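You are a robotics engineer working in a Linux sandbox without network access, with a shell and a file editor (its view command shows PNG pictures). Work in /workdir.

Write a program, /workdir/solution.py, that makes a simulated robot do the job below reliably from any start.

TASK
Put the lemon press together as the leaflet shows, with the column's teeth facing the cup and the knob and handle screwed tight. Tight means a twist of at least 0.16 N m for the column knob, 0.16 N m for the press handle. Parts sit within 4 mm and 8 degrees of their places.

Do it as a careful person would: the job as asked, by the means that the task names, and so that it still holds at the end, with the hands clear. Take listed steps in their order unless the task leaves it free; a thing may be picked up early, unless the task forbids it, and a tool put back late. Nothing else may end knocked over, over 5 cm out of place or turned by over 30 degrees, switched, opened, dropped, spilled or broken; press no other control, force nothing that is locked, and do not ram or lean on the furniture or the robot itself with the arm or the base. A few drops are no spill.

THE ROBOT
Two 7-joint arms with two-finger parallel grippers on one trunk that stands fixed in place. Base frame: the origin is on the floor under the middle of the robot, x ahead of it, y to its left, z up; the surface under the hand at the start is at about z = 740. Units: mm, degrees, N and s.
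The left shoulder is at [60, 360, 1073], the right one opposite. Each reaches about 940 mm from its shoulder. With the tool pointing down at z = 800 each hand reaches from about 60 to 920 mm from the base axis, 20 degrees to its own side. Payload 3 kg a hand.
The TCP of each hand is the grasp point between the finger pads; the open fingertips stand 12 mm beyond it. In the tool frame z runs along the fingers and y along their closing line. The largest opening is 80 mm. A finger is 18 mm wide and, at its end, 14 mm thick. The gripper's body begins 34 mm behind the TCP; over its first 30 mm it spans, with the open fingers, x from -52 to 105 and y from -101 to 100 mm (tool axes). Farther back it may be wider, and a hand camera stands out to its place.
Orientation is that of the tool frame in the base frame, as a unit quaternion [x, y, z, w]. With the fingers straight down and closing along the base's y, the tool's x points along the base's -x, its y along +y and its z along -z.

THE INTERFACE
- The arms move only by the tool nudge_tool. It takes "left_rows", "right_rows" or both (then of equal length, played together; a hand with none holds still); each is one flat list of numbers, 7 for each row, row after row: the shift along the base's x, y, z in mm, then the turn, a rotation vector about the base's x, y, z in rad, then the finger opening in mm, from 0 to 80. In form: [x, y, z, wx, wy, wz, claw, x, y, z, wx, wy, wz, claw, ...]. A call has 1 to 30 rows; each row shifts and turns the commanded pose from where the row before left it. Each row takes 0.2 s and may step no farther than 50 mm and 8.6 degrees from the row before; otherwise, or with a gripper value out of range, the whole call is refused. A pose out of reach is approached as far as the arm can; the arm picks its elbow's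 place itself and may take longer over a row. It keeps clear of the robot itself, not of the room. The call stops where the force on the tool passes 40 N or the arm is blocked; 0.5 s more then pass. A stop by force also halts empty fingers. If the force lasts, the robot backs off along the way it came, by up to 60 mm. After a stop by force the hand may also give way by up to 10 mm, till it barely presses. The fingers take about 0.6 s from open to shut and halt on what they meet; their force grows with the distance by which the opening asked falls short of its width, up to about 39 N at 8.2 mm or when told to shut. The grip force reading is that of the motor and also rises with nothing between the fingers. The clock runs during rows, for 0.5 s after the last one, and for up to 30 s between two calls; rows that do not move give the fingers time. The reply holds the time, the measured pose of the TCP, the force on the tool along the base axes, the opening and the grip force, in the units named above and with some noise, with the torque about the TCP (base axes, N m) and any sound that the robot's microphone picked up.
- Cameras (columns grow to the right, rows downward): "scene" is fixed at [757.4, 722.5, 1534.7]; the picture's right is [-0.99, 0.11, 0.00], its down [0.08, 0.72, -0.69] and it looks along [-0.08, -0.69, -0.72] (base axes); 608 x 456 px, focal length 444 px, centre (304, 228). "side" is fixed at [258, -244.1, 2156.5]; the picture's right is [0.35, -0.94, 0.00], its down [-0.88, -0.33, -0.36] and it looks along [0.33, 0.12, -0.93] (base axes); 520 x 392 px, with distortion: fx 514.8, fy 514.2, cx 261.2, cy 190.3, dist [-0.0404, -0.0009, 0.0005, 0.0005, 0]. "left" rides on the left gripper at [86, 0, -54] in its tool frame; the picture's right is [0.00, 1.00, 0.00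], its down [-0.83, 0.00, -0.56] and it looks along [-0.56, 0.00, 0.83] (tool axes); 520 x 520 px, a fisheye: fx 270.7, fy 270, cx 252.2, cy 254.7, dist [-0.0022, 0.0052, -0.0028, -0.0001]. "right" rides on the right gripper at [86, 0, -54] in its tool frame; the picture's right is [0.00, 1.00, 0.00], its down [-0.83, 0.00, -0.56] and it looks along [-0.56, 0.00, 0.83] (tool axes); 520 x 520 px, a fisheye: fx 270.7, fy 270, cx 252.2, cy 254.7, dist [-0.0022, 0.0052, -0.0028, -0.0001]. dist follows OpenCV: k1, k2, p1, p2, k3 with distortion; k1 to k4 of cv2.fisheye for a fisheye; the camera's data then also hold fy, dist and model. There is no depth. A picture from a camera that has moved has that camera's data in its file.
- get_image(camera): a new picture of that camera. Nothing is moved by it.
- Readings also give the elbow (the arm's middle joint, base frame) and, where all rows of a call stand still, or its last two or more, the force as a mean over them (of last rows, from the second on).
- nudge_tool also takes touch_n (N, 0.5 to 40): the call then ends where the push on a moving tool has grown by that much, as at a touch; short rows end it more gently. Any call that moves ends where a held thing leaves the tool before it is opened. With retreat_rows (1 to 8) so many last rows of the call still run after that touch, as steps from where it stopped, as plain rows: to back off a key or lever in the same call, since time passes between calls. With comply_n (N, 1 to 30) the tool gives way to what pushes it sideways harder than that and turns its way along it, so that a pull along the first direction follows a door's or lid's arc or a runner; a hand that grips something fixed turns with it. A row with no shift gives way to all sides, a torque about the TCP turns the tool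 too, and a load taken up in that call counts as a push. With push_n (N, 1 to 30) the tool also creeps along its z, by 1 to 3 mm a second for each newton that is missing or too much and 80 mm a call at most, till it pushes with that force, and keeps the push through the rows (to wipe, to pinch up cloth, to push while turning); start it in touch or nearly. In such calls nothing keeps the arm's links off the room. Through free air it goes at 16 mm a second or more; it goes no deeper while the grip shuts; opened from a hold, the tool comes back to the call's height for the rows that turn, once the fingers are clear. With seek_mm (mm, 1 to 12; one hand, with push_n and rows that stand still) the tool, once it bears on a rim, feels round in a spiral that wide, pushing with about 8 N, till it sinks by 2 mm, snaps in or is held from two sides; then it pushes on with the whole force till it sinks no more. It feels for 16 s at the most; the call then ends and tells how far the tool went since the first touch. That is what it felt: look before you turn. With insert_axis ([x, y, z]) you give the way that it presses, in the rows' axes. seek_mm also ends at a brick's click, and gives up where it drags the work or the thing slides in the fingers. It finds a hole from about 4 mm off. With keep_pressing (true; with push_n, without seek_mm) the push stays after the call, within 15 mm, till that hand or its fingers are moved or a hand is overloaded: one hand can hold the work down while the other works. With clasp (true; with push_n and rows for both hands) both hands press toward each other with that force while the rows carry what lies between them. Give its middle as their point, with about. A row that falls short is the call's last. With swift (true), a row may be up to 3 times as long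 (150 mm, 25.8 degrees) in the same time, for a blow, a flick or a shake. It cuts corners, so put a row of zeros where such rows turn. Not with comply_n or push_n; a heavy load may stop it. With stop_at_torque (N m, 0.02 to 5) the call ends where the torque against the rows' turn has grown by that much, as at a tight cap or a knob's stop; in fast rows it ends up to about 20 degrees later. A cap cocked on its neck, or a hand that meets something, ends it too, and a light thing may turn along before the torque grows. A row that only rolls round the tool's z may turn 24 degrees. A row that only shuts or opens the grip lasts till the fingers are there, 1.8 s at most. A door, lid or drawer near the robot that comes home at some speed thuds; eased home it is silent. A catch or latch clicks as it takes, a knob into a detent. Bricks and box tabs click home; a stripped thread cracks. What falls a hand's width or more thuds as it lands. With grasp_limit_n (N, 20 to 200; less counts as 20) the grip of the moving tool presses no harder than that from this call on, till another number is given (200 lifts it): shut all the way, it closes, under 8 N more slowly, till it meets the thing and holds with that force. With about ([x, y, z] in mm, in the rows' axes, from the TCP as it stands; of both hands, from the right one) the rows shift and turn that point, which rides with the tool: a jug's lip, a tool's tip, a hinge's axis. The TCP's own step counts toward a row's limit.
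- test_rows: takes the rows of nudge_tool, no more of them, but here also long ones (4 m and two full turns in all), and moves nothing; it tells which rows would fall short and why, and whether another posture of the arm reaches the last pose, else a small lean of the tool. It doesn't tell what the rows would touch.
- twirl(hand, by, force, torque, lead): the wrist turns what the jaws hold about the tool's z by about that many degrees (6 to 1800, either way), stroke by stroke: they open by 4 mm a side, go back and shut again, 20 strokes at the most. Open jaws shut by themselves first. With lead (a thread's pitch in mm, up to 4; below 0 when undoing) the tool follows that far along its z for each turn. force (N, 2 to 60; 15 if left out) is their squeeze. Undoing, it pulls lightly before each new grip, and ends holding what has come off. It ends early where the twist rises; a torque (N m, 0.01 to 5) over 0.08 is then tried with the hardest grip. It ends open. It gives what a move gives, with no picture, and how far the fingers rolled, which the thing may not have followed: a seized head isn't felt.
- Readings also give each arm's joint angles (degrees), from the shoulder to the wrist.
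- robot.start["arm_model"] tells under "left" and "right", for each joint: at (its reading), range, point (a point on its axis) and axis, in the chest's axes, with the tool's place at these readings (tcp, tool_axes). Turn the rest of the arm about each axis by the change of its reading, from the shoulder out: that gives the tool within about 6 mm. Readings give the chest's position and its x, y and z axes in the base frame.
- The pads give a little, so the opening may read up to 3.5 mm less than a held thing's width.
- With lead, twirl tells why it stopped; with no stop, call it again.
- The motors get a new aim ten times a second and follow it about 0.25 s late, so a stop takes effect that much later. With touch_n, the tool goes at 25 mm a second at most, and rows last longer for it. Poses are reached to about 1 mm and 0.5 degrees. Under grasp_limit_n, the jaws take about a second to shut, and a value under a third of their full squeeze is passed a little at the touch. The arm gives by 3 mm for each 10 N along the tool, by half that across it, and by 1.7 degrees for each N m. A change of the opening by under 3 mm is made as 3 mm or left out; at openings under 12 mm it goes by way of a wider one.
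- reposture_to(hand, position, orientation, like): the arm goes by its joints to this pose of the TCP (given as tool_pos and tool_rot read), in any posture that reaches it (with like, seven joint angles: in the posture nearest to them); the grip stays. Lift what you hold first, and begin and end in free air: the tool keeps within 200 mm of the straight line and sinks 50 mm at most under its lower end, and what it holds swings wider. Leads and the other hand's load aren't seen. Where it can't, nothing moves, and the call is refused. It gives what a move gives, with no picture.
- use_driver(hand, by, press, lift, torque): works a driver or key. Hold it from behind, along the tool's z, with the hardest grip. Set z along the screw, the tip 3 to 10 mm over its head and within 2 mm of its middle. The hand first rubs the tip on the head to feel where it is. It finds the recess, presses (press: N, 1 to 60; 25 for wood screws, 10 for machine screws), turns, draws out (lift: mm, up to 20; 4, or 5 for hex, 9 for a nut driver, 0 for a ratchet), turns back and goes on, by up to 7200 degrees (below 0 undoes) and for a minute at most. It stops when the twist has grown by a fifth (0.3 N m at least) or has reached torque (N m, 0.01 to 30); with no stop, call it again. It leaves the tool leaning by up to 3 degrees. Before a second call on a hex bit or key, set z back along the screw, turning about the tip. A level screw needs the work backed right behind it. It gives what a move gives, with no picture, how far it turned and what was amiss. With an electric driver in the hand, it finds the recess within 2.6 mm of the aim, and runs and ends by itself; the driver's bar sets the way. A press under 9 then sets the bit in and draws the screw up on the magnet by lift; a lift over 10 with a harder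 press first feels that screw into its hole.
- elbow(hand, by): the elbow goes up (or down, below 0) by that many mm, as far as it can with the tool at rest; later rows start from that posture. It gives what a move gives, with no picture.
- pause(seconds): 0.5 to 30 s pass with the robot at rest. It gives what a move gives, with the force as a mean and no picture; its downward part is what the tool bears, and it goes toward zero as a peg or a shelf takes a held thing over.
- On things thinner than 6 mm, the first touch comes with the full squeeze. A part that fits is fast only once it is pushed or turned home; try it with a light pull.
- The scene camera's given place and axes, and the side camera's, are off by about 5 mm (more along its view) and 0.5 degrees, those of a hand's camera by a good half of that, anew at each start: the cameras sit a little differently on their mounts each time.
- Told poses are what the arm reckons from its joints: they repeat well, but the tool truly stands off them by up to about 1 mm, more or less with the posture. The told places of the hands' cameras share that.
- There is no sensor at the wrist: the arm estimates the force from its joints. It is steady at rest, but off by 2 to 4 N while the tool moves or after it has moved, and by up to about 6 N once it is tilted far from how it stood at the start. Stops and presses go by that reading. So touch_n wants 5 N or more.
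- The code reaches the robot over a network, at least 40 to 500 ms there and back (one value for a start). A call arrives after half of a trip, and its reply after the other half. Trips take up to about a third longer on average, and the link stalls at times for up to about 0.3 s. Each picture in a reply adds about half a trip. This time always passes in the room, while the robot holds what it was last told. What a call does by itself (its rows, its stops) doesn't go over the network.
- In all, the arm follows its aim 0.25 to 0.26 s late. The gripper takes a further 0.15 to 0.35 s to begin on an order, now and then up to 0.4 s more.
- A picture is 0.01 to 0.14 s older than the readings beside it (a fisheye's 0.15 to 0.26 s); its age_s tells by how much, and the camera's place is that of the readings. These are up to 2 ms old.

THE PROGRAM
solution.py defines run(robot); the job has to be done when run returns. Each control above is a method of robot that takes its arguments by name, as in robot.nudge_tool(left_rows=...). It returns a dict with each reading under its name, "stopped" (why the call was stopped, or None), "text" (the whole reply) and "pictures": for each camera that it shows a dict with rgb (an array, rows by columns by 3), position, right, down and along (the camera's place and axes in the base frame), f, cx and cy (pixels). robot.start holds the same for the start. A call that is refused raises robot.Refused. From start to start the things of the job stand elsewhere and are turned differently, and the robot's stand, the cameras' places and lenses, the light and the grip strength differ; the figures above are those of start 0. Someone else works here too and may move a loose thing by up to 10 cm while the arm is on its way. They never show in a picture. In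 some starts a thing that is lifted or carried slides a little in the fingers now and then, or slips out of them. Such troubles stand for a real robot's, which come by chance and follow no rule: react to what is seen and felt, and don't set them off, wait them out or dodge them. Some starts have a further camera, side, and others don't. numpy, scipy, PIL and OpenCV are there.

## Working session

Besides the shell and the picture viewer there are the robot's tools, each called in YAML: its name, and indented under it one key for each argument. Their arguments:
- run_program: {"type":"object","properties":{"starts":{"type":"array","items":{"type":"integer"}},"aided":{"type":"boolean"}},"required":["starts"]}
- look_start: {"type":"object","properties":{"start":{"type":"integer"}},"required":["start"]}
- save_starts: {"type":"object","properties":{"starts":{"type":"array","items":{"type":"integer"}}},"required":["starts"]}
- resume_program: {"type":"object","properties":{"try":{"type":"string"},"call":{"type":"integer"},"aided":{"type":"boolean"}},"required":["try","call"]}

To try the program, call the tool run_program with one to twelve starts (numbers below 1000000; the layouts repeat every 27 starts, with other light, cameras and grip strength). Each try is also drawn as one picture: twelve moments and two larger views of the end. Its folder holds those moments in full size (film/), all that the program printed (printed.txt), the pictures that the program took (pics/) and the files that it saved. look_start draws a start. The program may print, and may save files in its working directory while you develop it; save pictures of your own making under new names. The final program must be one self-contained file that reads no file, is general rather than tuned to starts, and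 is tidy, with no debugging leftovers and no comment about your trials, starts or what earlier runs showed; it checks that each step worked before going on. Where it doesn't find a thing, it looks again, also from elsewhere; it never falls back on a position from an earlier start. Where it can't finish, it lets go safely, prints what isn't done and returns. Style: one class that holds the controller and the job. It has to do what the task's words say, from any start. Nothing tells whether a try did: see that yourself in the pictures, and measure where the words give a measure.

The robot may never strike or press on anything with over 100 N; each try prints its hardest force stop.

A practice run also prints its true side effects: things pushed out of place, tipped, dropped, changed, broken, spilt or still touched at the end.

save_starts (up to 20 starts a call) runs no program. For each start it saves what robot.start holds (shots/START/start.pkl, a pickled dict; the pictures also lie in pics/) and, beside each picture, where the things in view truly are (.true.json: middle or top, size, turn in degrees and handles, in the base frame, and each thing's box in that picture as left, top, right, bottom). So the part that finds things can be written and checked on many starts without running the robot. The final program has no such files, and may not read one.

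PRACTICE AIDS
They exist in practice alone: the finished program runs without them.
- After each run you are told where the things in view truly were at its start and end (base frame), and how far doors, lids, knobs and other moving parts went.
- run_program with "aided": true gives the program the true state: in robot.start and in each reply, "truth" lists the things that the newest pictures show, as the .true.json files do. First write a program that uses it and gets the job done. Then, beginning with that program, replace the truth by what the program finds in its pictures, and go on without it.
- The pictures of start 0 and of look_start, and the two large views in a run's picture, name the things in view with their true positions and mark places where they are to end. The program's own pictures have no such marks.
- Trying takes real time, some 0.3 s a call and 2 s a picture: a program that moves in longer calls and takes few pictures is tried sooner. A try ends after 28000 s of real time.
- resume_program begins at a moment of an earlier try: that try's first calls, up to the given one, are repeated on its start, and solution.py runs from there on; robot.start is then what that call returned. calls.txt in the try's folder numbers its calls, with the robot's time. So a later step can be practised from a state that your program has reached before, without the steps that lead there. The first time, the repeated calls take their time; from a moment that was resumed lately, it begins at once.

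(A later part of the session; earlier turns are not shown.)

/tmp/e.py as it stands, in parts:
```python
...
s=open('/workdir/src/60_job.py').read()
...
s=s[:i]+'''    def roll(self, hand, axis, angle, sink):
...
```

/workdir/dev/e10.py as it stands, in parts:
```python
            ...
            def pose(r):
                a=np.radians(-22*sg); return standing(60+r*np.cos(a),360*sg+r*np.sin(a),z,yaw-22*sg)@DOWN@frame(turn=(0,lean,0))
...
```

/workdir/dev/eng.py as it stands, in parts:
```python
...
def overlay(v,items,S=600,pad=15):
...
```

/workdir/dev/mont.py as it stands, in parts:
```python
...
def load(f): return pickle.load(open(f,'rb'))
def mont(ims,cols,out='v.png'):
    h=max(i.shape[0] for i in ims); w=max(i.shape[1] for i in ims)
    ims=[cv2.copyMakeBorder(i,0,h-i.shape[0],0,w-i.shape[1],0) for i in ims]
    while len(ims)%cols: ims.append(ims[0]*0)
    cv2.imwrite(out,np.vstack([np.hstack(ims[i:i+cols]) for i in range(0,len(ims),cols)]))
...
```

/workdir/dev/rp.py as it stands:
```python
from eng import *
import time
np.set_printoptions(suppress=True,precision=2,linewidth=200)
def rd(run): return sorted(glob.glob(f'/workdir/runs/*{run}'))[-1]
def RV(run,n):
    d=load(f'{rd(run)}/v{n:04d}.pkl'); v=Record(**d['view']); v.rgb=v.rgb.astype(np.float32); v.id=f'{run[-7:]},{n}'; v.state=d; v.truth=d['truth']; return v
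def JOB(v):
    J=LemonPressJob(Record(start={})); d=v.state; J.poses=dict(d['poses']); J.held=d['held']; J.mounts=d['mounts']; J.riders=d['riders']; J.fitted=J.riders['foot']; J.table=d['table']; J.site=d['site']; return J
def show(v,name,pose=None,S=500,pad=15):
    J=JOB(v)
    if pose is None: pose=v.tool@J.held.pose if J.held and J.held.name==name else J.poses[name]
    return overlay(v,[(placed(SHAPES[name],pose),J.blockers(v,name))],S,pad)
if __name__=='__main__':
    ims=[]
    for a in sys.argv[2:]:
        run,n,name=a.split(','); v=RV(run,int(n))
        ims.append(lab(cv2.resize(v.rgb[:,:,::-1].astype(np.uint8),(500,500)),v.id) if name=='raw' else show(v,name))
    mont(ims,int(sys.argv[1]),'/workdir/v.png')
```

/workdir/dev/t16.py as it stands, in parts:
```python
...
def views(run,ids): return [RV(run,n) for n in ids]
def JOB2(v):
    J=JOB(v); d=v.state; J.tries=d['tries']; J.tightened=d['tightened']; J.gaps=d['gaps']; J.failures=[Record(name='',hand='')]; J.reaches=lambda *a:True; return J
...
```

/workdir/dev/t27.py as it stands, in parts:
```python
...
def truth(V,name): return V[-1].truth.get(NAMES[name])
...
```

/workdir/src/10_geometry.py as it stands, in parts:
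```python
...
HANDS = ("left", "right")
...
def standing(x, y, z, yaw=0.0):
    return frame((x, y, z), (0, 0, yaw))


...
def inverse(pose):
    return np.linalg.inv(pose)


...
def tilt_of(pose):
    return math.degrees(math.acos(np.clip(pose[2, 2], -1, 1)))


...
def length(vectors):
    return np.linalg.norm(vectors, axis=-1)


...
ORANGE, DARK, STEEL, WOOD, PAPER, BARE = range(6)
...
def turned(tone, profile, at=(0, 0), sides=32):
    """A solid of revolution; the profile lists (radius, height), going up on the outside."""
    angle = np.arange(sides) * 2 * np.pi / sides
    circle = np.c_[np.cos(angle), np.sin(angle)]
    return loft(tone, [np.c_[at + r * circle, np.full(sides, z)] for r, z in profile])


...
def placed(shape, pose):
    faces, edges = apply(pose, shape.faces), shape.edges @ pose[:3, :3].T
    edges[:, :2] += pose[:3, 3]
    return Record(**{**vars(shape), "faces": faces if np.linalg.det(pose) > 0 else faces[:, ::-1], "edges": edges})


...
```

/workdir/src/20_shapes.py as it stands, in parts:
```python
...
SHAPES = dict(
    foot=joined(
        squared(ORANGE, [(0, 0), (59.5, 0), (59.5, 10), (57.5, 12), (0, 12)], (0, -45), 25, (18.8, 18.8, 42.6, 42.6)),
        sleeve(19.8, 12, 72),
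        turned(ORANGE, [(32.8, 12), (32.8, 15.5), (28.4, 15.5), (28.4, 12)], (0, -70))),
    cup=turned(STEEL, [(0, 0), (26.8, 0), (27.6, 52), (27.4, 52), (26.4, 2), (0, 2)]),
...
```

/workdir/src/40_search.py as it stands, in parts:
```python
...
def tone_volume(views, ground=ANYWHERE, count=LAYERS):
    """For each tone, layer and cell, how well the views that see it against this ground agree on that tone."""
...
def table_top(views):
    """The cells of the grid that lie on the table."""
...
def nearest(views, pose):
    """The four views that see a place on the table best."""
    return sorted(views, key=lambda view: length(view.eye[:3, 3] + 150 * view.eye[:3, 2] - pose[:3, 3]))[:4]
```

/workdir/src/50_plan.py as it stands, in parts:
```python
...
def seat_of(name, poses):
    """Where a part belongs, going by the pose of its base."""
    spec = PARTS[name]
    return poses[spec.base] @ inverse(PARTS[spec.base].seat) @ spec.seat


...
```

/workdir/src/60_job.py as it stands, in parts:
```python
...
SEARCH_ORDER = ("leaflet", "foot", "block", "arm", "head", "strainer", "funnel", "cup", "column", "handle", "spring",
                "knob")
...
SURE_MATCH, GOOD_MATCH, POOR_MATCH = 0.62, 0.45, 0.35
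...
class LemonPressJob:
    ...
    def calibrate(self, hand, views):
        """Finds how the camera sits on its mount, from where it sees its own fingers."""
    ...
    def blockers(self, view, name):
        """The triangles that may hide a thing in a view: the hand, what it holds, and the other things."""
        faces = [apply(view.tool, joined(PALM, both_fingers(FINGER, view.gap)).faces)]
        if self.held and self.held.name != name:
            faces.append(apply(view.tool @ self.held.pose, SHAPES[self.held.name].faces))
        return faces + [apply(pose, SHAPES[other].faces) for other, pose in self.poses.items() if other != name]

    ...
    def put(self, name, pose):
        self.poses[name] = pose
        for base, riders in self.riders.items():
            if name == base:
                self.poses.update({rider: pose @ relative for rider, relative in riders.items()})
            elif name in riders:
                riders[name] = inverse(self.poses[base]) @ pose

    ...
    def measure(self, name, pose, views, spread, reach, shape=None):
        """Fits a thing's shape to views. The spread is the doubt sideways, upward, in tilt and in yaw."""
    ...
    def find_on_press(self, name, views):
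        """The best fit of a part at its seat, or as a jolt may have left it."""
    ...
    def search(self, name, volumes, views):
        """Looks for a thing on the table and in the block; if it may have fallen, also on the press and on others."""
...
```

View /workdir/v.png

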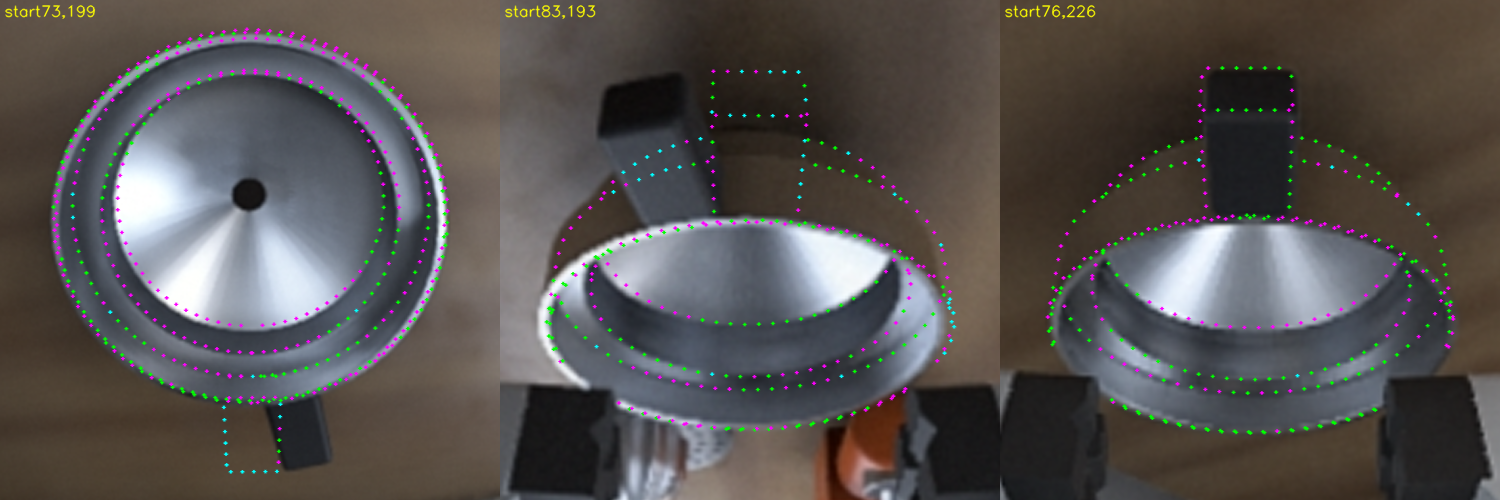

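```bash
cd /workdir; for s in 73 83 76; do echo == $s; grep "funnel.* = \|^ *[0-9]* .*search funnel" runs/043_start$s/log.txt | grep "search\|locate" | sed 's/\[v[^]]*\]//' | cut -c1-220; done; for r in runs/04[01]_* runs/043_*; do echo $r $(grep -m1 "search funnel" $r/log.txt | grep -o "ERR.*)") ; done
```

```text
== 73
  22   44.6     locate funnel  [2 0.30 0.01 2] 4 = 0.68 (750.3,-333.0,740.1 y-7.2 t0.0) ERR(-1.4,-1.4,0.1 y-14) truetilt 0 z740.0
  22   44.6   search funnel [arr arr]  = None (750.3,-333.0,740.1 y-7.2 t0.0) ERR(-1.4,-1.4,0.1 y-14) truetilt 0 z740.0 cpu10
 199  348.4     locate funnel  [4 0.30 0.30 3] 20 = 0.57 (751.0,-333.6,740.3 y-7.0 t0.1) ERR(-0.6,-1.9,0.3 y-14) truetilt 0 z740.0
 236  417.6     locate funnel  [2 0.30 0.01 2] 4 = 0.73 (743.7,-298.5,751.2 y-18.8 t48.6) ERR(-0.6,-0.5,41.4 y11) truetilt 48 z699.0
 236  417.6   search funnel [arr arr]  = None (743.7,-298.5,751.2 y-18.8 t48.6) ERR(-0.6,-0.5,41.4 y11) truetilt 48 z699.0 cpu63
 262  490.3     locate funnel  [2 0.30 0.01 2] 4 = 0.68 (743.7,-298.6,751.7 y-18.2 t48.4) ERR(-0.7,-0.4,42.1 y12) truetilt 48 z699.0
 262  490.3   search funnel [arr arr]  = None (743.7,-298.6,751.7 y-18.2 t48.4) ERR(-0.7,-0.4,42.1 y12) truetilt 48 z699.0 cpu41
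 288  566.7     locate funnel  [2 0.30 0.01 2] 4 = 0.70 (743.0,-298.4,751.9 y-18.7 t48.6) ERR(-1.3,-0.4,42.2 y11) truetilt 48 z699.0
 288  566.7   search funnel [arr arr]  = None (743.0,-298.4,751.9 y-18.7 t48.6) ERR(-1.3,-0.4,42.2 y11) truetilt 48 z699.0 cpu58
== 83
  22   47.6     locate funnel  [2 0.30 0.01 2] 4 = 0.70 (719.3,-373.6,740.4 y-95.3 t0.0) ERR(-4.6,-1.0,0.4 y-15) truetilt 0 z740.0
  22   47.6   search funnel [arr arr]  = None (719.3,-373.6,740.4 y-95.3 t0.0) ERR(-4.6,-1.0,0.4 y-15) truetilt 0 z740.0 cpu10
 193  367.5     locate funnel  [4 0.30 0.30 3] 20 = 0.63 (721.2,-374.1,740.4 y-94.8 t0.2) ERR(-2.7,-1.5,0.3 y-15) truetilt 0 z740.0
 228  443.1     locate funnel  [2 0.30 0.01 2] 4 = 0.73 (755.4,-366.9,751.4 y-104.0 t48.0) ERR(-0.8,-1.0,44.0 y12) truetilt 48 z697.0
 228  443.1   search funnel [arr arr]  = None (755.4,-366.9,751.4 y-104.0 t48.0) ERR(-0.8,-1.0,44.0 y12) truetilt 48 z697.0 cpu57
 254  521.2     locate funnel  [2 0.30 0.01 2] 4 = 0.79 (756.0,-367.3,749.9 y-57.9 t47.7) ERR(7.9,1.1,31.7 y58) truetilt 48 z697.0
 254  521.2   search funnel [arr arr]  = None (756.0,-367.3,749.9 y-57.9 t47.7) ERR(7.9,1.1,31.7 y58) truetilt 48 z697.0 cpu42
 280  603.0     locate funnel  [2 0.30 0.01 2] 4 = 0.73 (755.3,-366.6,752.2 y-104.6 t47.9) ERR(-1.0,-0.7,44.8 y11) truetilt 48 z697.0
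 280  603.0   search funnel [arr arr]  = None (755.3,-366.6,752.2 y-104.6 t47.9) ERR(-1.0,-0.7,44.8 y11) truetilt 48 z697.0 cpu60
== 76
  22   43.2     locate funnel  [2 0.30 0.01 2] 4 = 0.75 (706.6,-337.8,739.5 y140.6 t0.0) ERR(-1.3,-0.6,-0.5 y-0) truetilt 0 z740.0
  22   43.2   search funnel [arr arr]  = None (706.6,-337.8,739.5 y140.6 t0.0) ERR(-1.3,-0.6,-0.5 y-0) truetilt 0 z740.0 cpu10
 226  385.6     locate funnel  [4 0.30 0.30 3] 20 = 0.66 (707.3,-337.4,739.5 y140.5 t0.1) ERR(-0.6,-0.2,-0.5 y-1) truetilt 0 z740.0
 263  454.8     locate funnel  [2 0.30 0.01 2] 4 = 0.73 (659.5,-212.2,751.1 y174.7 t47.8) ERR(1.3,-0.2,43.7 y-10) truetilt 48 z697.0
 263  454.8   search funnel [arr arr]  = None (659.5,-212.2,751.1 y174.7 t47.8) ERR(1.3,-0.2,43.7 y-10) truetilt 48 z697.0 cpu68
 289  526.0     locate funnel  [2 0.30 0.01 2] 4 = 0.72 (659.4,-212.7,750.5 y174.4 t48.1) ERR(1.3,-0.5,42.9 y-11) truetilt 48 z697.0
 289  526.0   search funnel [arr arr]  = None (659.4,-212.7,750.5 y174.4 t48.1) ERR(1.3,-0.5,42.9 y-11) truetilt 48 z697.0 cpu66
 315  602.2     locate funnel  [2 0.30 0.01 2] 4 = 0.74 (658.8,-212.4,750.8 y174.5 t47.6) ERR(0.7,-0.4,43.6 y-11) truetilt 48 z697.0
 315  602.2   search funnel [arr arr]  = None (658.8,-212.4,750.8 y174.5 t47.6) ERR(0.7,-0.4,43.6 y-11) truetilt 48 z697.0 cpu66
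runs/040_start52 ERR(-1.6,-0.0,-0.8 y-0)
runs/040_start53 ERR(-1.3,-0.3,-0.5 y-0)
runs/040_start54 ERR(-1.3,-0.7,0.4 y1)
runs/040_start55 ERR(-1.7,0.3,-0.3 y-1)
runs/040_start56 ERR(-1.6,-0.2,-0.3 y-0)
runs/040_start57 ERR(-1.2,0.6,0.2 y0)
runs/040_start58 ERR(-1.3,0.2,-0.1 y-1)
runs/040_start59 ERR(0.0,0.2,-0.2 y-0)
runs/041_start60 ERR(-0.2,-0.9,-0.2 y0)
runs/041_start61 ERR(-2.1,-0.4,0.3 y0)
runs/041_start62 ERR(-2.3,-0.1,-0.3 y0)
runs/041_start63 ERR(-0.2,-0.9,-0.2 y0)
runs/041_start64 ERR(-1.6,-0.4,-0.3 y-1)
runs/041_start65 ERR(-1.5,0.2,-0.3 y0)
runs/041_start66 ERR(-0.8,-0.4,0.2 y0)
runs/041_start67 ERR(3.2,-1.0,0.3 y16)
runs/041_start68 ERR(-0.1,-0.4,-0.3 y-1)
runs/041_start69 ERR(-1.1,-0.6,-0.2 y-0)
runs/041_start70 ERR(-1.2,-0.3,0.1 y0)
runs/041_start71 ERR(0.4,-2.0,0.0 y-0)
runs/043_start72 ERR(-0.6,-0.4,0.0 y-0)
runs/043_start73 ERR(-1.4,-1.4,0.1 y-14)
runs/043_start74 ERR(-1.6,1.0,-0.7 y-1)
runs/043_start75 ERR(-1.0,0.3,-0.3 y0)
runs/043_start76 ERR(-1.3,-0.6,-0.5 y-0)
runs/043_start77 ERR(-1.9,0.4,-0.4 y-1)
runs/043_start78 ERR(0.1,-0.2,0.4 y-0)
runs/043_start79 ERR(-1.1,0.6,-0.3 y-0)
runs/043_start80 ERR(-1.8,0.0,0.3 y0)
runs/043_start81 ERR(-0.8,-0.9,-0.0 y1)
runs/043_start82 ERR(-2.0,-0.6,0.2 y-1)
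runs/043_start83 ERR(-4.6,-1.0,0.4 y-15)
```

```bash
cd /workdir; grep "!!\|next_plan\|JOLT\|find_on_press\|< take_stock" runs/043_start75/log.txt | sed 's/\[v[^]]*\]//' | cut -c1-200 | tail -60
```

```text
 103  185.3 next_plan  = <arm left cost 0.3 goal(621.1,-28.8,835.7 y96.1 t0.3) hold(39.6,-80.6,14.0 y75.0 t0.0)> 
 139  244.3   < take_stock = None cup column arm
 140  244.3 next_plan  = <funnel right cost 9.8 goal(655.0,-350.0,740.0 y-45.0 t0.0) hold(54.0,0.0,46.0 y180.0 t24.0)> 
 171  289.5 next_plan  = <funnel right cost 4.0 goal(689.3,-19.2,811.8 y97.8 t2.3) hold(54.0,0.0,46.0 y-0.0 t12.0)> 
 208  347.9   < take_stock = None cup column arm funnel
 209  347.9 next_plan  = <strainer left cost 5.8 goal(691.8,-20.3,849.4 y-127.2 t1.9) hold(0.0,-0.0,24.0 y0.0 t12.0)> 
 246  402.5     find_on_press funnel  = m0.69 s0.36(689.2,-20.1,810.8 y97.5 t2.7)  cpu4
 246  402.5   < take_stock = None cup column arm funnel strainer cpu4
 247  402.5 next_plan  = <spring right cost 10.9 goal(619.5,-28.4,880.7 y21.5 t0.1) hold(-0.0,0.0,33.0 y90.0 t36.0)> 
 283  464.4     find_on_press funnel  = m0.73 s0.30(689.4,-20.6,810.8 y97.2 t2.7)  cpu4
 283  464.4     find_on_press strainer  = m0.64 s0.50(691.2,-20.4,848.8 y97.2 t2.7)  cpu25
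 283  464.4   < take_stock = None cup column arm funnel strainer spring cpu29
 284  464.4 next_plan  = <head right cost 0.9 goal(622.0,-27.9,897.0 y97.1 t0.6) hold(0.0,-36.0,37.0 y-90.0 t0.0)> 
 320  545.1     find_on_press funnel  = m0.72 s0.19(690.4,-20.5,810.5 y98.3 t2.9) 
 320  545.1     find_on_press strainer  = m0.66 s0.21(692.3,-20.1,848.5 y98.3 t2.9)  cpu12
 320  545.1   < take_stock = None cup column arm spring funnel strainer head cpu13
 321  545.1 next_plan  = <knob right cost 0.7 goal(622.4,-28.3,949.5 y37.2 t0.6) hold(0.0,-0.0,16.0 y105.0 t0.0)> 
 523  906.7     find_on_press funnel  = m0.71 s0.19(690.2,-21.5,810.9 y97.2 t2.8) 
 523  906.7     find_on_press strainer  = m0.68 s0.20(692.0,-21.2,848.9 y97.2 t2.8)  cpu17
 523  906.7   < take_stock = None cup column arm spring head funnel strainer knob cpu19
 524  906.7 next_plan  = <handle left cost 0.2 goal(617.9,12.5,938.5 y-97.7 t2.1) hold(-0.0,-0.0,100.0 y105.0 t0.0)> 
 671 1171.5     find_on_press funnel  = m0.72 s0.29(689.5,-19.9,811.9 y97.5 t2.1) 
 671 1171.5     find_on_press strainer  = m0.67 s0.37(692.7,-15.0,853.6 y-94.8 t12.3)  cpu13
 671 1171.5   < take_stock = None cup column arm spring head knob funnel handle cpu14
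 672 1171.5 next_plan  = <handle left cost 1.3 goal(705.0,150.0,740.0 y-90.0 t0.0) hold(0.0,-0.0,100.0 y-60.0 t0.0)> 
 707 1407.5 next_plan  = <knob right cost 2.7 goal(705.0,-175.0,740.0 y30.0 t0.0) hold(-0.0,-0.0,16.0 y15.0 t0.0)> 
 742 1637.7 next_plan  = <head right cost 2.9 goal(705.0,-325.0,740.0 y45.0 t0.0) hold(0.0,-36.0,37.0 y-90.0 t0.0)> 
 770 1676.5 next_plan  = <strainer left cost 7.2 goal(691.0,-20.0,849.9 y-82.5 t2.1) hold(0.0,0.0,24.0 y-30.0 t36.0)> 
 810 1730.2     find_on_press funnel  = m0.71 s0.35(688.5,-20.2,811.1 y97.1 t3.0) 
 810 1730.2   < take_stock = None cup column arm spring funnel strainer
 811 1730.2 next_plan  = <head right cost 0.8 goal(622.2,-28.5,896.8 y97.4 t0.7) hold(-0.0,-36.0,37.0 y-90.0 t0.0)> 
 851 1788.0     find_on_press funnel  = m0.73 s0.18(689.1,-20.6,810.5 y97.5 t2.9) 
 851 1788.0     find_on_press strainer  = m0.65 s0.22(691.0,-20.3,848.5 y97.5 t2.9)  cpu13
 851 1788.0   < take_stock = None cup column arm spring funnel strainer head cpu14
 852 1788.0 next_plan  = <knob right cost 0.7 goal(622.1,-28.1,949.4 y37.5 t0.6) hold(0.0,-0.0,16.0 y105.0 t0.0)> 
1048 2142.8     find_on_press funnel  = m0.74 s0.20(689.7,-21.2,810.7 y97.4 t3.0) 
1048 2142.8     find_on_press strainer  = m0.67 s0.23(691.7,-20.8,848.6 y97.4 t3.0)  cpu14
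1048 2142.8   < take_stock = None cup column arm spring head funnel strainer knob cpu15
1049 2142.8 next_plan  = <handle left cost 0.1 goal(617.6,12.1,939.2 y-97.6 t2.2) hold(0.0,0.0,100.0 y105.0 t0.0)> 
1196 2404.5     find_on_press funnel  = m0.70 s0.29(688.7,-19.6,812.2 y97.0 t2.0) 
1196 2404.5     find_on_press strainer  = m0.64 s0.40(686.9,-14.4,854.9 y-48.5 t14.8)  cpu14
1196 2404.5   < take_stock = None cup column arm spring head knob funnel handle cpu15
1197 2404.5 next_plan  = <handle left cost 1.3 goal(705.0,150.0,740.0 y-90.0 t0.0) hold(0.0,-0.0,100.0 y45.0 t0.0)> 
1230 2618.9 next_plan  = <knob right cost 2.7 goal(705.0,-175.0,740.0 y30.0 t0.0) hold(0.0,0.0,16.0 y60.0 t0.0)> 
1264 2862.2 next_plan  = <head right cost 2.8 goal(705.0,-325.0,740.0 y45.0 t0.0) hold(-0.0,-36.0,37.0 y-90.0 t0.0)> 
1293 2901.8 next_plan  = <strainer right cost 6.4 goal(690.1,-19.6,850.2 y-38.0 t2.0) hold(-0.0,-0.0,24.0 y180.0 t12.0)> 
1332 2958.1     find_on_press funnel  = m0.71 s0.30(688.9,-20.2,810.7 y97.4 t2.7) 
1332 2958.1   < take_stock = None cup column arm spring funnel strainer
1333 2958.1 next_plan  = <head right cost 0.8 goal(622.2,-28.8,896.8 y97.3 t0.7) hold(-0.0,-36.0,37.0 y-90.0 t0.0)> 
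1369 3010.4     find_on_press funnel  = m0.70 s0.19(689.1,-19.9,810.6 y97.7 t2.8) 
1369 3010.4     find_on_press strainer  = m0.62 s0.23(691.0,-19.9,848.5 y97.7 t2.8)  cpu14
1369 3010.4   < take_stock = None cup column arm spring funnel strainer head cpu16
1370 3010.4 next_plan  = <knob right cost 0.7 goal(622.3,-27.9,949.3 y37.6 t0.6) hold(0.0,-0.0,16.0 y105.0 t0.0)> 
1572 3372.6     find_on_press funnel  = m0.69 s0.18(689.9,-20.4,810.4 y96.9 t2.6) 
1572 3372.6     find_on_press strainer  = m0.72 s0.21(691.6,-20.0,848.4 y96.9 t2.6)  cpu14
1572 3372.6   < take_stock = None cup column arm spring head funnel strainer knob cpu16
1573 3372.6 next_plan  = <handle left cost 0.1 goal(617.9,12.5,938.9 y-97.8 t2.1) hold(0.0,0.0,100.0 y105.0 t0.0)> 
1720 3635.9     find_on_press funnel  = m0.71 s0.27(689.7,-21.0,812.2 y96.8 t2.2) 
1720 3635.9     find_on_press strainer  = m0.59 s0.22(691.0,-20.3,850.2 y96.8 t2.2)  cpu14
1720 3635.9   < take_stock = None cup column arm spring head knob funnel strainer handle cpu16
```

```bash
cd /workdir/dev; export OMP_NUM_THREADS=1; cat > t43.py <<'E'
from t16 import *
for run in ('043_start74','043_start78'):
    V=views(run,[i for i in range(1,22) if os.path.exists(f'{rd(run)}/v{i:04d}.pkl')]); J=JOB2(V[-1]); J.failures=[]; J.mounts={}
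    for h in HANDS: J.calibrate(h,[v for v in V if v.hand==h])
    J.table=table_top(V); vol=tone_volume(V),tone_volume(V,J.table)
    for n in SEARCH_ORDER[:-1]:
        if n not in J.poses: J.search(n,vol,V)
    om=J.measure; log=[]; J.measure=lambda *a:(log.append(om(*a)),log[-1])[1]
    J.search('knob',vol,V); print(run,V[-1].truth[NAMES['knob']]['centre'])
    for r in log[1::2]: print(f'  {r.match:.2f} s{r.seen:.2f}',r.pose[:3,3].round())
    t=V[-1].truth[NAMES['knob']]['centre']; tp=standing(*t[:2],740)
    ims=globals().get('ims',[])+[overlay(v,[(placed(SHAPES['knob'],p),J.blockers(v,'knob'))],250,25) for p in (J.poses['knob'],tp) for v in nearest(V,p)[:3]]
mont(ims,6,'/workdir/v.png')
E
python3 t43.py
```

```text
043_start74 [578.0, -94.0, 750.0]
  0.75 s1.00 [576. -94. 740.]
  0.29 s0.51 [1020.  591.  740.]
  0.25 s0.59 [995. 590. 740.]
  0.29 s0.50 [1046.  592.  740.]
  0.24 s1.00 [ 823. -530.  740.]
  0.22 s0.68 [965. 590. 740.]
  0.75 s1.00 [576. -94. 740.]
  0.77 s0.24 [782. 163. 740.]
  0.32 s0.76 [964. 126. 740.]
  0.19 s0.78 [997. 109. 740.]
  0.15 s0.32 [1019.  198.  740.]
  0.29 s0.63 [787. 176. 740.]
043_start78 [722.0, -220.0, 750.0]
  0.91 s1.00 [ 723. -220.  740.]
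  0.28 s0.45 [1034.  156.  740.]
  0.30 s0.99 [771. 637. 740.]
  0.33 s1.00 [899. 637. 740.]
  0.92 s0.18 [750. 279. 740.]
  0.29 s1.00 [844. 637. 740.]
  0.91 s1.00 [ 723. -220.  740.]
  0.92 s0.18 [750. 279. 740.]
  0.27 s0.38 [1019.  162.  740.]
  0.46 s0.22 [ 739. -324.  740.]
  0.30 s1.00 [ 694. -218.  740.]
  0.31 s0.52 [639. 367. 740.]
```

View /workdir/v.png

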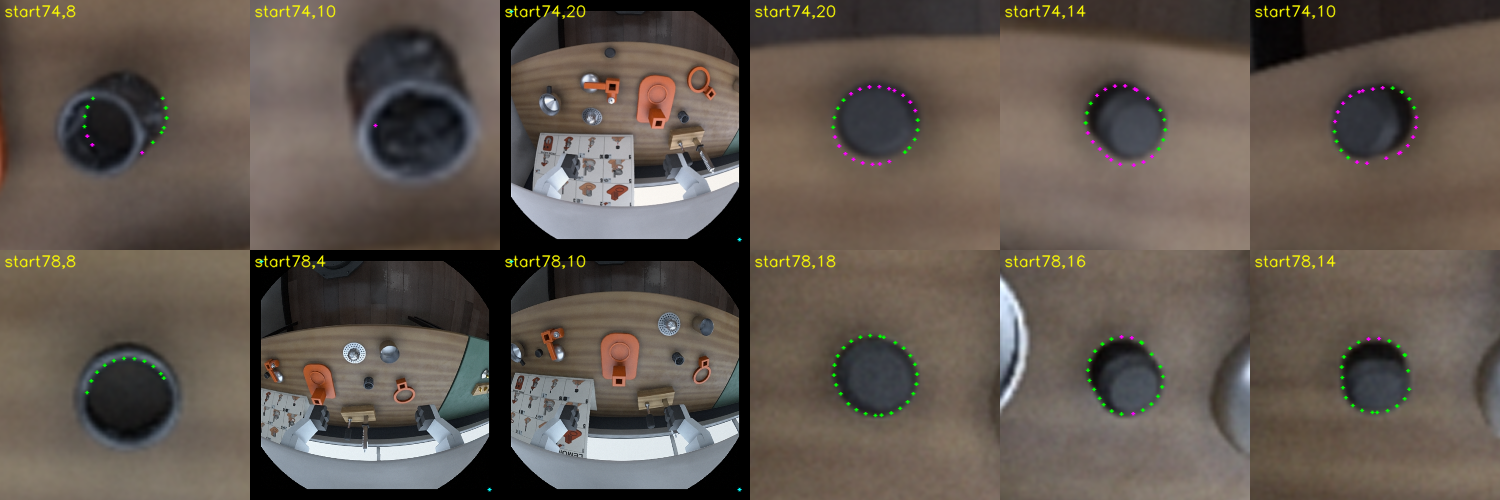

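```bash
cd /workdir/dev; export OMP_NUM_THREADS=1; grep "> take_stock" ../runs/043_start75/log.txt | tail -7; cat > t44.py <<'E'
from t16 import *
import re
run='043_start75'; L=open(rd(run)+'/log.txt').read(); ims=[]
for n in (671,1196):
    m=re.search(rf'^ *{n} .*> take_stock \[(.*?)\]',L,re.M); V=views(run,[int(x[1:]) for x in m.group(1).split()]); J=JOB2(V[-1])
    print(V[-1].truth[NAMES['strainer']],V[-1].truth[NAMES['funnel']])
    J.put('funnel',J.find_on_press('funnel',V).pose)
    seat=seat_of('strainer',J.poses); s=J.measure('strainer',seat,V,(1.5,2.5,2,2),16); r=J.find_on_press('strainer',V); print(s.match,s.seen,(inverse(seat)@s.pose)[:3,3],r.match,r.seen)
    for p in (s.pose,r.pose): ims+=[overlay(v,[(placed(SHAPES['strainer'],p),J.blockers(v,'strainer'))],300,15) for v in V]
mont(ims,5,'/workdir/v.png')
E
python3 t44.py
```

```text
 851 1788.0   > take_stock [v841 v843 v845 v847 v849]
1048 2142.8   > take_stock [v1038 v1040 v1042 v1044 v1046]
1196 2404.5   > take_stock [v1185 v1187 v1190 v1192 v1194]
1332 2958.1   > take_stock [v1321 v1323 v1326 v1328 v1330]
1369 3010.4   > take_stock [v1359 v1361 v1363 v1365 v1367]
1572 3372.6   > take_stock [v1562 v1564 v1566 v1568 v1570]
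1720 3635.9   > take_stock [v1709 v1711 v1713 v1716 v1718]
{'name': 'strainer cone', 'centre': [692.0, -21.0, 867.0], 'size': [74.0, 74.0, 36.0], 'yaw': 152.0, 'tilt': 2, 'foot_top_z': [848.0, 887.0]} {'name': 'juice funnel', 'centre': [690.0, -9.0, 836.0], 'size': [105.0, 82.0, 48.0], 'yaw': 98.0, 'tilt': 2, 'foot_top_z': [811.0, 862.0]}
0.5541872483441114 0.22842639593908629 [ 1.66 -1.92  0.94] 0.6683080403349363 0.3748395378690629
{'name': 'strainer cone', 'centre': [691.0, -21.0, 868.0], 'size': [74.0, 74.0, 36.0], 'yaw': 165.0, 'tilt': 1, 'foot_top_z': [849.0, 887.0]} {'name': 'juice funnel', 'centre': [689.0, -9.0, 837.0], 'size': [105.0, 82.0, 48.0], 'yaw': 97.0, 'tilt': 1, 'foot_top_z': [811.0, 862.0]}
0.54933330494461 0.2814910025706941 [ 0.36 -0.87  2.34] 0.6392243948482178 0.40583554376657827
```

View /workdir/v.png

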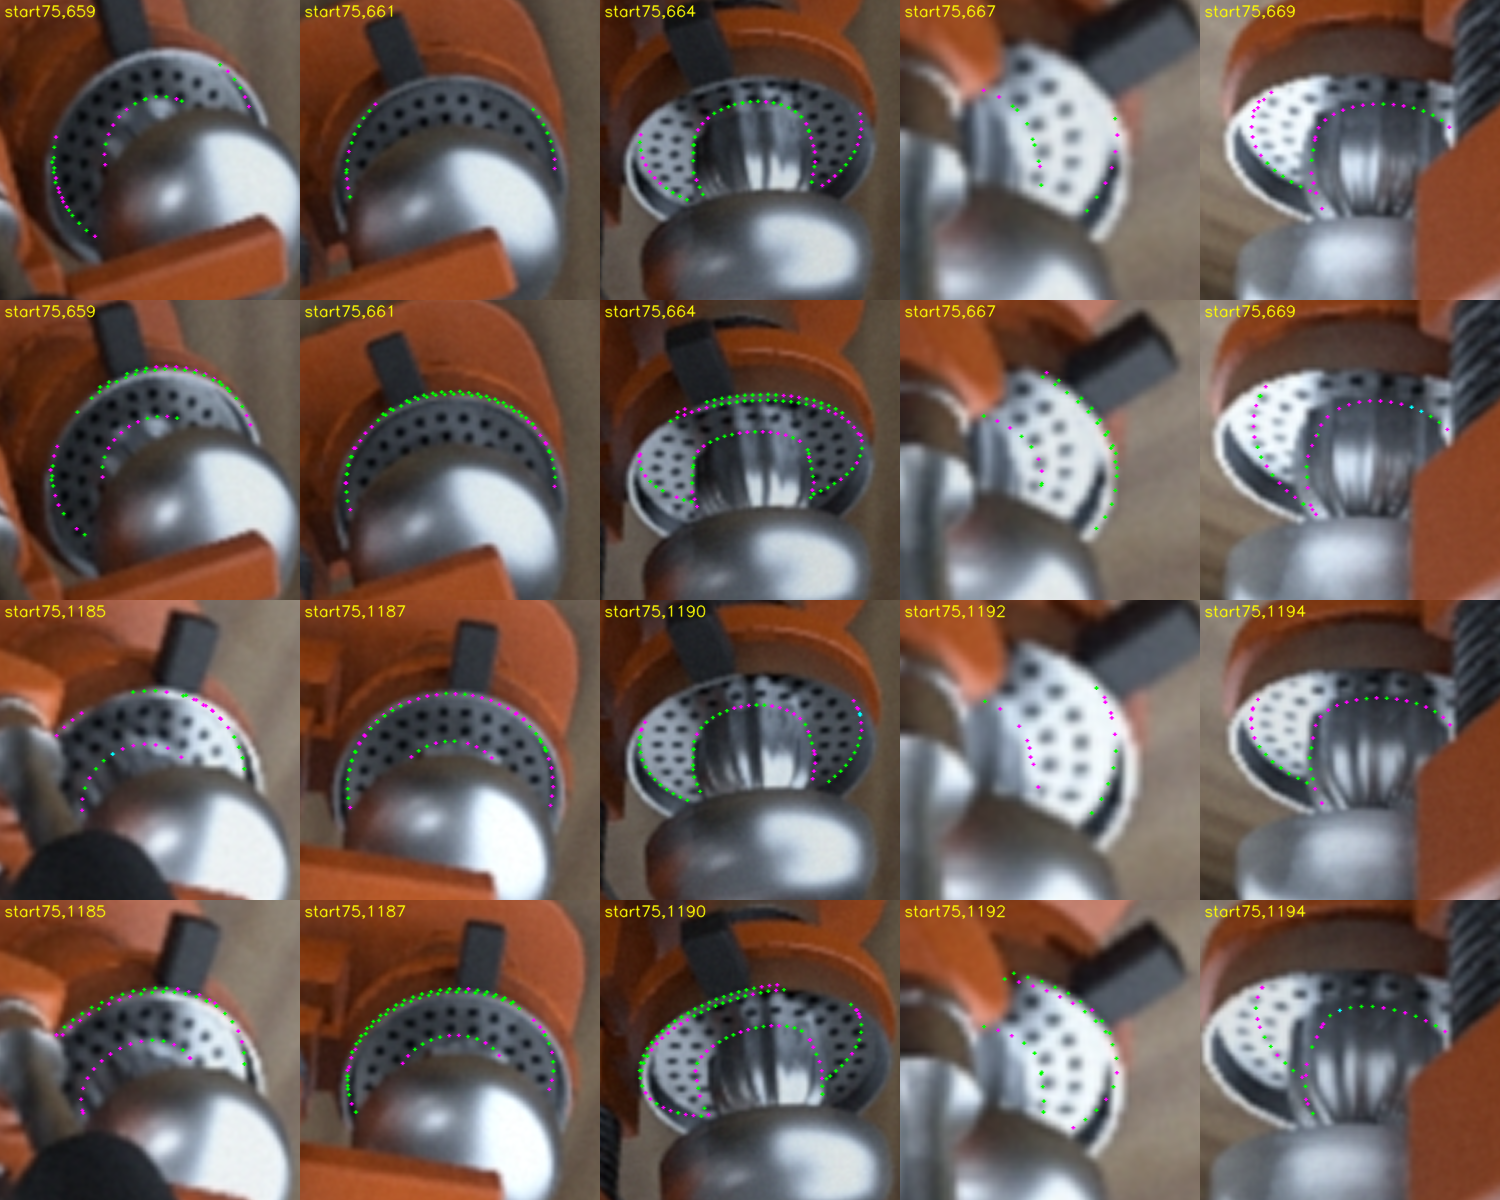

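```bash
cd /workdir/dev; cat t30.py t31.py t32.py; grep -l JOLT ../runs/*/log.txt | xargs grep JOLT | cut -c1-120; grep "!!\|next_plan\|JOLT\|find_on_press" ../runs/043_start81/log.txt | sed 's/\[v[^]]*\]//' | cut -c1-200 | tail -32
```

```text
from rp import *
import re,pickle
cases=[]
for d in sorted(glob.glob('/workdir/runs/03[1-9]*')+glob.glob('/workdir/runs/040*')):
    if not os.path.exists(d+'/log.txt'): continue
    run=os.path.basename(d); L=open(d+'/log.txt').read()
    for m in re.finditer(r'> take_stock \[(.*?)\]',L):
        ids=[int(x[1:]) for x in m.group(1).split()]
        s=load(f'{d}/v{max(ids):04d}.pkl'); t=s['truth'].get(NAMES['strainer'])
        if not t or 'strainer' not in s['poses'] or 'funnel' not in s['riders']['foot'] or t['centre'][2]<855: continue
        if 'strainer' not in s['riders']['foot']: continue
        off=t['tilt']>6 or t['centre'][2]>871
        cases.append((run,ids,off,len(s['riders']['foot']),t))
print(len(cases),sum(c[2] for c in cases)); print(Counter((c[2],c[3]) for c in cases))
pickle.dump(cases,open('cases30.pkl','wb'))
from rp import *
import pickle
cases=pickle.load(open('cases30.pkl','rb')); k=int(sys.argv[1])
cases=[c for c in cases if c[2] or c[3]>=7]
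out=[]
for run,ids,off,n,t in cases[k::2]:
    V=[RV(run,i) for i in ids]; J=JOB(max(V,key=lambda v:int(v.id.split(',')[1])))
    r=J.find_on_press('funnel',V)
    if r.match>=GOOD_MATCH: J.put('funnel',r.pose)
    om=J.measure; log=[]; J.measure=lambda *a:(log.append(om(*a)),log[-1])[1]
    J.find_on_press('strainer',V); seat=seat_of('strainer',J.poses)
    out.append((run,ids,off,n,t,seat,[(r.match,r.seen,inverse(seat)@r.pose) for r in log]))
    pickle.dump(out,open(f'res31_{k}.pkl','wb'))
from t16 import *
V=views('040_start57',[629,631,633,635,639,641,643,645]); J=JOB2(V[-1])
for n in J.free_things():
    if n in J.poses:
        p=J.poses[n]; m=J.locate(n,nearest(V,p),NUDGED,18); print(n,round(m,2),(J.poses[n]-p)[:3,3].round(1))
t0=time.time(); r=J.find_in_block('handle',V); print(r.match,r.pose[:3,3],tilt_of(r.pose),V[-1].truth[NAMES['handle']],time.time()-t0)
J.put('handle',r.pose); print(J.locate('handle',nearest(V,r.pose),ON_TABLE,4), desc(J.next_plan()))
../runs/036_start27/log.txt: 532 1187.5       JOLT@532[-1. 23.  0.]
../runs/036_start31/log.txt: 500  952.2     JOLT@500[ 4. 16.  0.]
../runs/036_start31/log.txt:1043 2162.6     JOLT@1043[-22.  68.  44.]
../runs/036_start31/log.txt:1044 2164.4     JOLT@1044[  0.   3. -22.]
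../runs/036_start31/log.txt:1391 2994.4     JOLT@1391[ -4. -11.   0.]
../runs/036_start31/log.txt:1574 3352.7     JOLT@1574[24. 24.  2.]
../runs/036_start31/log.txt:1575 3354.2     JOLT@1575[-21. -21.   3.]
../runs/036_start31/log.txt:1580 3360.8     JOLT@1580[  2. -10.  -5.]
../runs/036_start31/log.txt:1583 3368.7   JOLT@1583[ 1. 17. -1.]
../runs/036_start31/log.txt:1600 3394.8   JOLT@1600[-7. 29. 13.]
../runs/036_start31/log.txt:1601 3397.9   JOLT@1601[  9. -42.   0.]
../runs/036_start31/log.txt:1602 3397.9   JOLT@1602[-15.  17.  18.]
../runs/036_start31/log.txt:1606 3407.0   JOLT@1606[56. 53.  3.]
../runs/036_start31/log.txt:1607 3410.7     JOLT@1607[ 35. -10. -12.]
../runs/036_start38/log.txt: 309  543.5     JOLT@309[ 0. 14.  0.]
../runs/041_start65/log.txt: 324  563.2     JOLT@324[19. 10.  0.]
../runs/043_start81/log.txt: 396  710.6     JOLT@396[-1. 45. 25.]
  23   43.7 next_plan  = <foot right cost 3.1 goal(700.0,-66.0,740.0 y-80.0 t0.0) hold(0.0,0.0,55.0 y0.0 t0.0)>  cpu26
  50  114.9 next_plan  = <cup left cost 0.0 goal(633.2,-78.7,752.7 y-20.5 t0.3) hold(0.0,0.0,40.0 y-150.0 t0.0)> 
  90  173.3 next_plan  = <column left cost 3.0 goal(702.2,-67.2,753.9 y-80.4 t0.3) hold(0.0,-0.0,176.0 y0.0 t48.0)> 
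 131  236.9 next_plan  = <arm left cost 1.2 goal(702.3,-66.5,835.8 y-81.8 t0.2) hold(39.6,-80.6,14.0 y-105.0 t0.0)> 
 171  302.3 next_plan  = <funnel right cost 3.5 goal(633.9,-78.8,812.1 y-80.5 t1.8) hold(54.0,0.0,46.0 y180.0 t12.0)> 
 210  363.5 next_plan  = <strainer right cost 7.4 goal(634.0,-79.0,849.7 y-4.4 t1.3) hold(0.0,-0.0,24.0 y60.0 t24.0)> 
 249  424.9     find_on_press funnel  = m0.62 s0.39(635.9,-78.6,811.4 y-79.5 t3.3)  cpu4
 250  424.9 next_plan  = <spring left cost 8.7 goal(680.0,125.0,740.0 y-30.0 t0.0) hold(0.0,-0.0,33.0 y-75.0 t0.0)>  cpu11
 279  481.5 next_plan  = <spring right cost 6.3 goal(702.8,-67.3,882.5 y-125.5 t0.5) hold(0.0,0.0,33.0 y-150.0 t12.0)> 
 319  549.2     find_on_press funnel  = m0.68 s0.42(634.7,-80.3,810.1 y-78.9 t1.9)  cpu3
 319  549.2     find_on_press strainer  = m0.64 s0.61(633.6,-79.8,848.1 y-78.9 t1.9)  cpu20
 320  549.2 next_plan  = <head right cost 1.5 goal(701.7,-66.2,896.8 y-79.8 t0.6) hold(0.0,-36.0,37.0 y-90.0 t0.0)> 
 357  633.7     find_on_press funnel  = m0.67 s0.25(634.1,-78.3,811.0 y-78.2 t1.9) 
 357  633.7     find_on_press strainer  = m0.59 s0.30(632.9,-78.9,848.9 y-78.2 t1.9)  cpu14
 358  633.7 next_plan  = <knob left cost 5.5 goal(700.7,-66.7,949.2 y-19.6 t0.5) hold(0.0,0.0,16.0 y0.0 t0.0)> 
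 396  710.6     JOLT@396[-1. 45. 25.]
 556 1012.4     find_on_press funnel  = m0.59 s0.27(634.0,-79.3,811.2 y-80.7 t1.8) 
 556 1012.4     find_on_press strainer  = m0.58 s0.58(624.3,-73.4,858.2 y-31.4 t22.8)  cpu19
 557 1012.4 next_plan  = <knob right cost 2.4 goal(730.0,-225.0,740.0 y-30.0 t0.0) hold(0.0,-0.0,16.0 y135.0 t0.0)> 
 591 1291.8 next_plan  = <head right cost 2.3 goal(730.0,-350.0,740.0 y-90.0 t0.0) hold(0.0,-36.0,37.0 y90.0 t0.0)> 
 620 1333.6 next_plan  = <strainer right cost 4.7 goal(632.8,-79.1,849.2 y-20.7 t1.8) hold(-0.0,0.0,24.0 y180.0 t36.0)> 
 660 1395.9     find_on_press funnel  = m0.66 s0.39(633.3,-78.1,810.5 y-80.2 t2.0) 
 661 1395.9 next_plan  = <head right cost 0.8 goal(703.2,-67.0,895.9 y-79.9 t0.2) hold(0.0,-36.0,37.0 y90.0 t0.0)> 
 697 1451.8     find_on_press funnel  = m0.65 s0.29(632.8,-78.5,810.9 y-79.6 t2.0) 
 697 1451.8     find_on_press strainer  = m0.58 s0.38(631.5,-78.8,848.9 y-79.6 t2.0)  cpu16
 698 1451.8 next_plan  = <knob right cost 0.7 goal(701.6,-66.2,949.3 y-19.6 t0.3) hold(-0.0,0.0,16.0 y165.0 t0.0)> 
 896 1828.7     find_on_press funnel  = m0.70 s0.28(632.5,-78.0,810.6 y-80.1 t1.7) 
 896 1828.7     find_on_press strainer  = m0.58 s0.36(631.3,-78.0,848.6 y-80.1 t1.7)  cpu17
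 897 1828.7 next_plan  = <handle left cost 5.5 goal(680.0,100.0,740.0 y-150.0 t0.0) hold(-0.0,-0.0,100.0 y75.0 t48.0)> 
 925 1888.2 next_plan  = <handle right cost 0.6 goal(707.6,-107.5,938.8 y-170.3 t1.8) hold(0.0,0.0,100.0 y-45.0 t0.0)> 
1073 2150.5     find_on_press funnel  = m0.64 s0.35(632.2,-78.2,812.0 y-80.1 t1.1) 
1073 2150.5     find_on_press strainer  = m0.52 s0.31(631.6,-78.5,850.0 y-80.1 t1.1)  cpu16
```

```bash
cd /workdir/dev; export OMP_NUM_THREADS=1; sed -i "s#glob.glob('/workdir/runs/040\*')#glob.glob('/workdir/runs/04[013]*')#" t30.py; python3 t30.py; cat > t45.py <<'E'
from rp import *
import pickle
DOME=turned(STEEL,[(0,2),(19.4,2),(19.9,12),(17.3,21),(10,29),(0,36)])
cases=pickle.load(open('cases30.pkl','rb')); k=int(sys.argv[1])
cases=[c for c in cases if c[2]]+[c for c in cases if not c[2] and c[3]>=7 and c[0]>='040'][::-1]
out=[]
for run,ids,off,n,t in cases[k::2]:
    V=[RV(run,i) for i in ids]; J=JOB(max(V,key=lambda v:int(v.id.split(',')[1])))
    r=J.find_on_press('funnel',V)
    if r.match>=GOOD_MATCH: J.put('funnel',r.pose)
    om=J.measure; log=[]; J.measure=lambda *a:(log.append(om(*a)),log[-1])[1]
    J.find_on_press('strainer',V); seat=seat_of('strainer',J.poses)
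    s=log[0]; jo=[r for r in log[1:] if tilt_of(inverse(seat)@r.pose)>12 or length((r.pose-seat)[:2,3])>14]; b=max(jo,key=lambda r:r.match)
    d=[om('strainer',p,V,sp,reach,DOME) for p,sp,reach in ((seat,(1.5,1,0.5,0.01),8),(b.pose,(0.5,0.5,0.5,0.01),4))]
    print(run,ids[-1],'OFF' if off else 'ok ',n,f"t{t['tilt']} seated {s.match:.2f} jolted {b.match:.2f} s{b.seen:.2f} t{tilt_of(b.pose):.0f} | dome {d[0].match:.2f} {d[1].match:.2f}  seen {d[0].seen:.2f} {d[1].seen:.2f}",flush=True)
E
(python3 t45.py 0 > /tmp/o45a.txt 2>&1 &) ; (python3 t45.py 1 > /tmp/o45b.txt 2>&1 &); sleep 240; cat /tmp/o45?.txt
```

```text
183 7
Counter({(False, 6): 52, (False, 7): 46, (False, 5): 44, (False, 8): 34, (True, 7): 4, (True, 8): 2, (True, 6): 1})
031_start31 507 OFF 7 t21 seated 0.53 jolted 0.75 s0.36 t21 | dome 0.58 0.73  seen 0.46 0.36
036_start31 512 OFF 7 t2 seated 0.46 jolted 0.77 s0.59 t2 | dome 0.50 0.67  seen 0.42 0.59
036_start31 1116 OFF 7 t24 seated 0.53 jolted 0.71 s0.45 t24 | dome 0.55 0.60  seen 0.54 0.42
043_start81 554 OFF 7 t23 seated 0.47 jolted 0.58 s0.58 t23 | dome 0.50 0.56  seen 0.52 0.43
043_start82 749 ok  7 t2 seated 0.69 jolted 0.58 s0.35 t15 | dome 0.72 0.65  seen 0.51 0.50
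043_start81 894 ok  7 t2 seated 0.58 jolted 0.56 s0.41 t11 | dome 0.60 0.42  seen 0.50 0.47
043_start80 609 ok  7 t2 seated 0.70 jolted 0.61 s0.23 t14 | dome 0.71 0.59  seen 0.39 0.37
043_start79 536 ok  7 t2 seated 0.69 jolted 0.63 s0.32 t16 | dome 0.64 0.55  seen 0.41 0.39
043_start77 496 ok  7 t2 seated 0.65 jolted 0.56 s0.55 t15 | dome 0.60 0.42  seen 0.50 0.50
043_start75 1570 ok  7 t2 seated 0.72 jolted 0.61 s0.23 t12 | dome 0.70 0.66  seen 0.41 0.40
043_start75 1046 ok  7 t2 seated 0.67 jolted 0.59 s0.27 t12 | dome 0.65 0.51  seen 0.46 0.44
043_start75 521 ok  7 t2 seated 0.68 jolted 0.62 s0.23 t12 | dome 0.63 0.61  seen 0.41 0.41
043_start72 552 ok  7 t2 seated 0.69 jolted 0.57 s0.33 t17 | dome 0.69 0.46  seen 0.42 0.36
041_start71 594 ok  7 t2 seated 0.68 jolted 0.66 s0.28 t11 | dome 0.66 0.55  seen 0.42 0.40
031_start31 620 OFF 8 t20 seated 0.49 jolted 0.66 s0.48 t19 | dome 0.53 0.68  seen 0.48 0.39
036_start31 765 OFF 6 t14 seated 0.56 jolted 0.72 s0.46 t13 | dome 0.53 0.65  seen 0.55 0.45
036_start31 1591 OFF 8 t32 seated 0.31 jolted 0.40 s0.63 t1 | dome 0.34 0.35  seen 0.38 0.65
043_start82 900 ok  8 t1 seated 0.61 jolted 0.56 s0.40 t14 | dome 0.68 0.42  seen 0.41 0.36
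043_start81 1071 ok  8 t1 seated 0.52 jolted 0.56 s0.48 t12 | dome 0.58 0.43  seen 0.48 0.45
043_start80 757 ok  8 t1 seated 0.63 jolted 0.60 s0.29 t15 | dome 0.68 0.62  seen 0.39 0.38
043_start79 683 ok  8 t1 seated 0.68 jolted 0.63 s0.22 t14 | dome 0.62 0.64  seen 0.42 0.39
043_start77 671 ok  8 t1 seated 0.64 jolted 0.62 s0.55 t12 | dome 0.64 0.46  seen 0.46 0.44
043_start75 1718 ok  8 t1 seated 0.59 jolted 0.63 s0.28 t12 | dome 0.56 0.51  seen 0.38 0.36
043_start75 1194 ok  8 t1 seated 0.55 jolted 0.64 s0.41 t15 | dome 0.68 0.52  seen 0.43 0.42
043_start75 669 ok  8 t2 seated 0.55 jolted 0.67 s0.37 t12 | dome 0.66 0.50  seen 0.36 0.34
043_start72 702 ok  8 t1 seated 0.63 jolted 0.61 s0.24 t16 | dome 0.70 0.55  seen 0.33 0.32
041_start71 744 ok  8 t1 seated 0.66 jolted 0.62 s0.25 t14 | dome 0.70 0.54  seen 0.40 0.38
041_start70 732 ok  8 t1 seated 0.60 jolted 0.60 s0.44 t11 | dome 0.62 0.43  seen 0.47 0.44
041_start69 771 ok  8 t2 seated 0.68 jolted 0.67 s0.42 t15 | dome 0.63 0.53  seen 0.37 0.39
```

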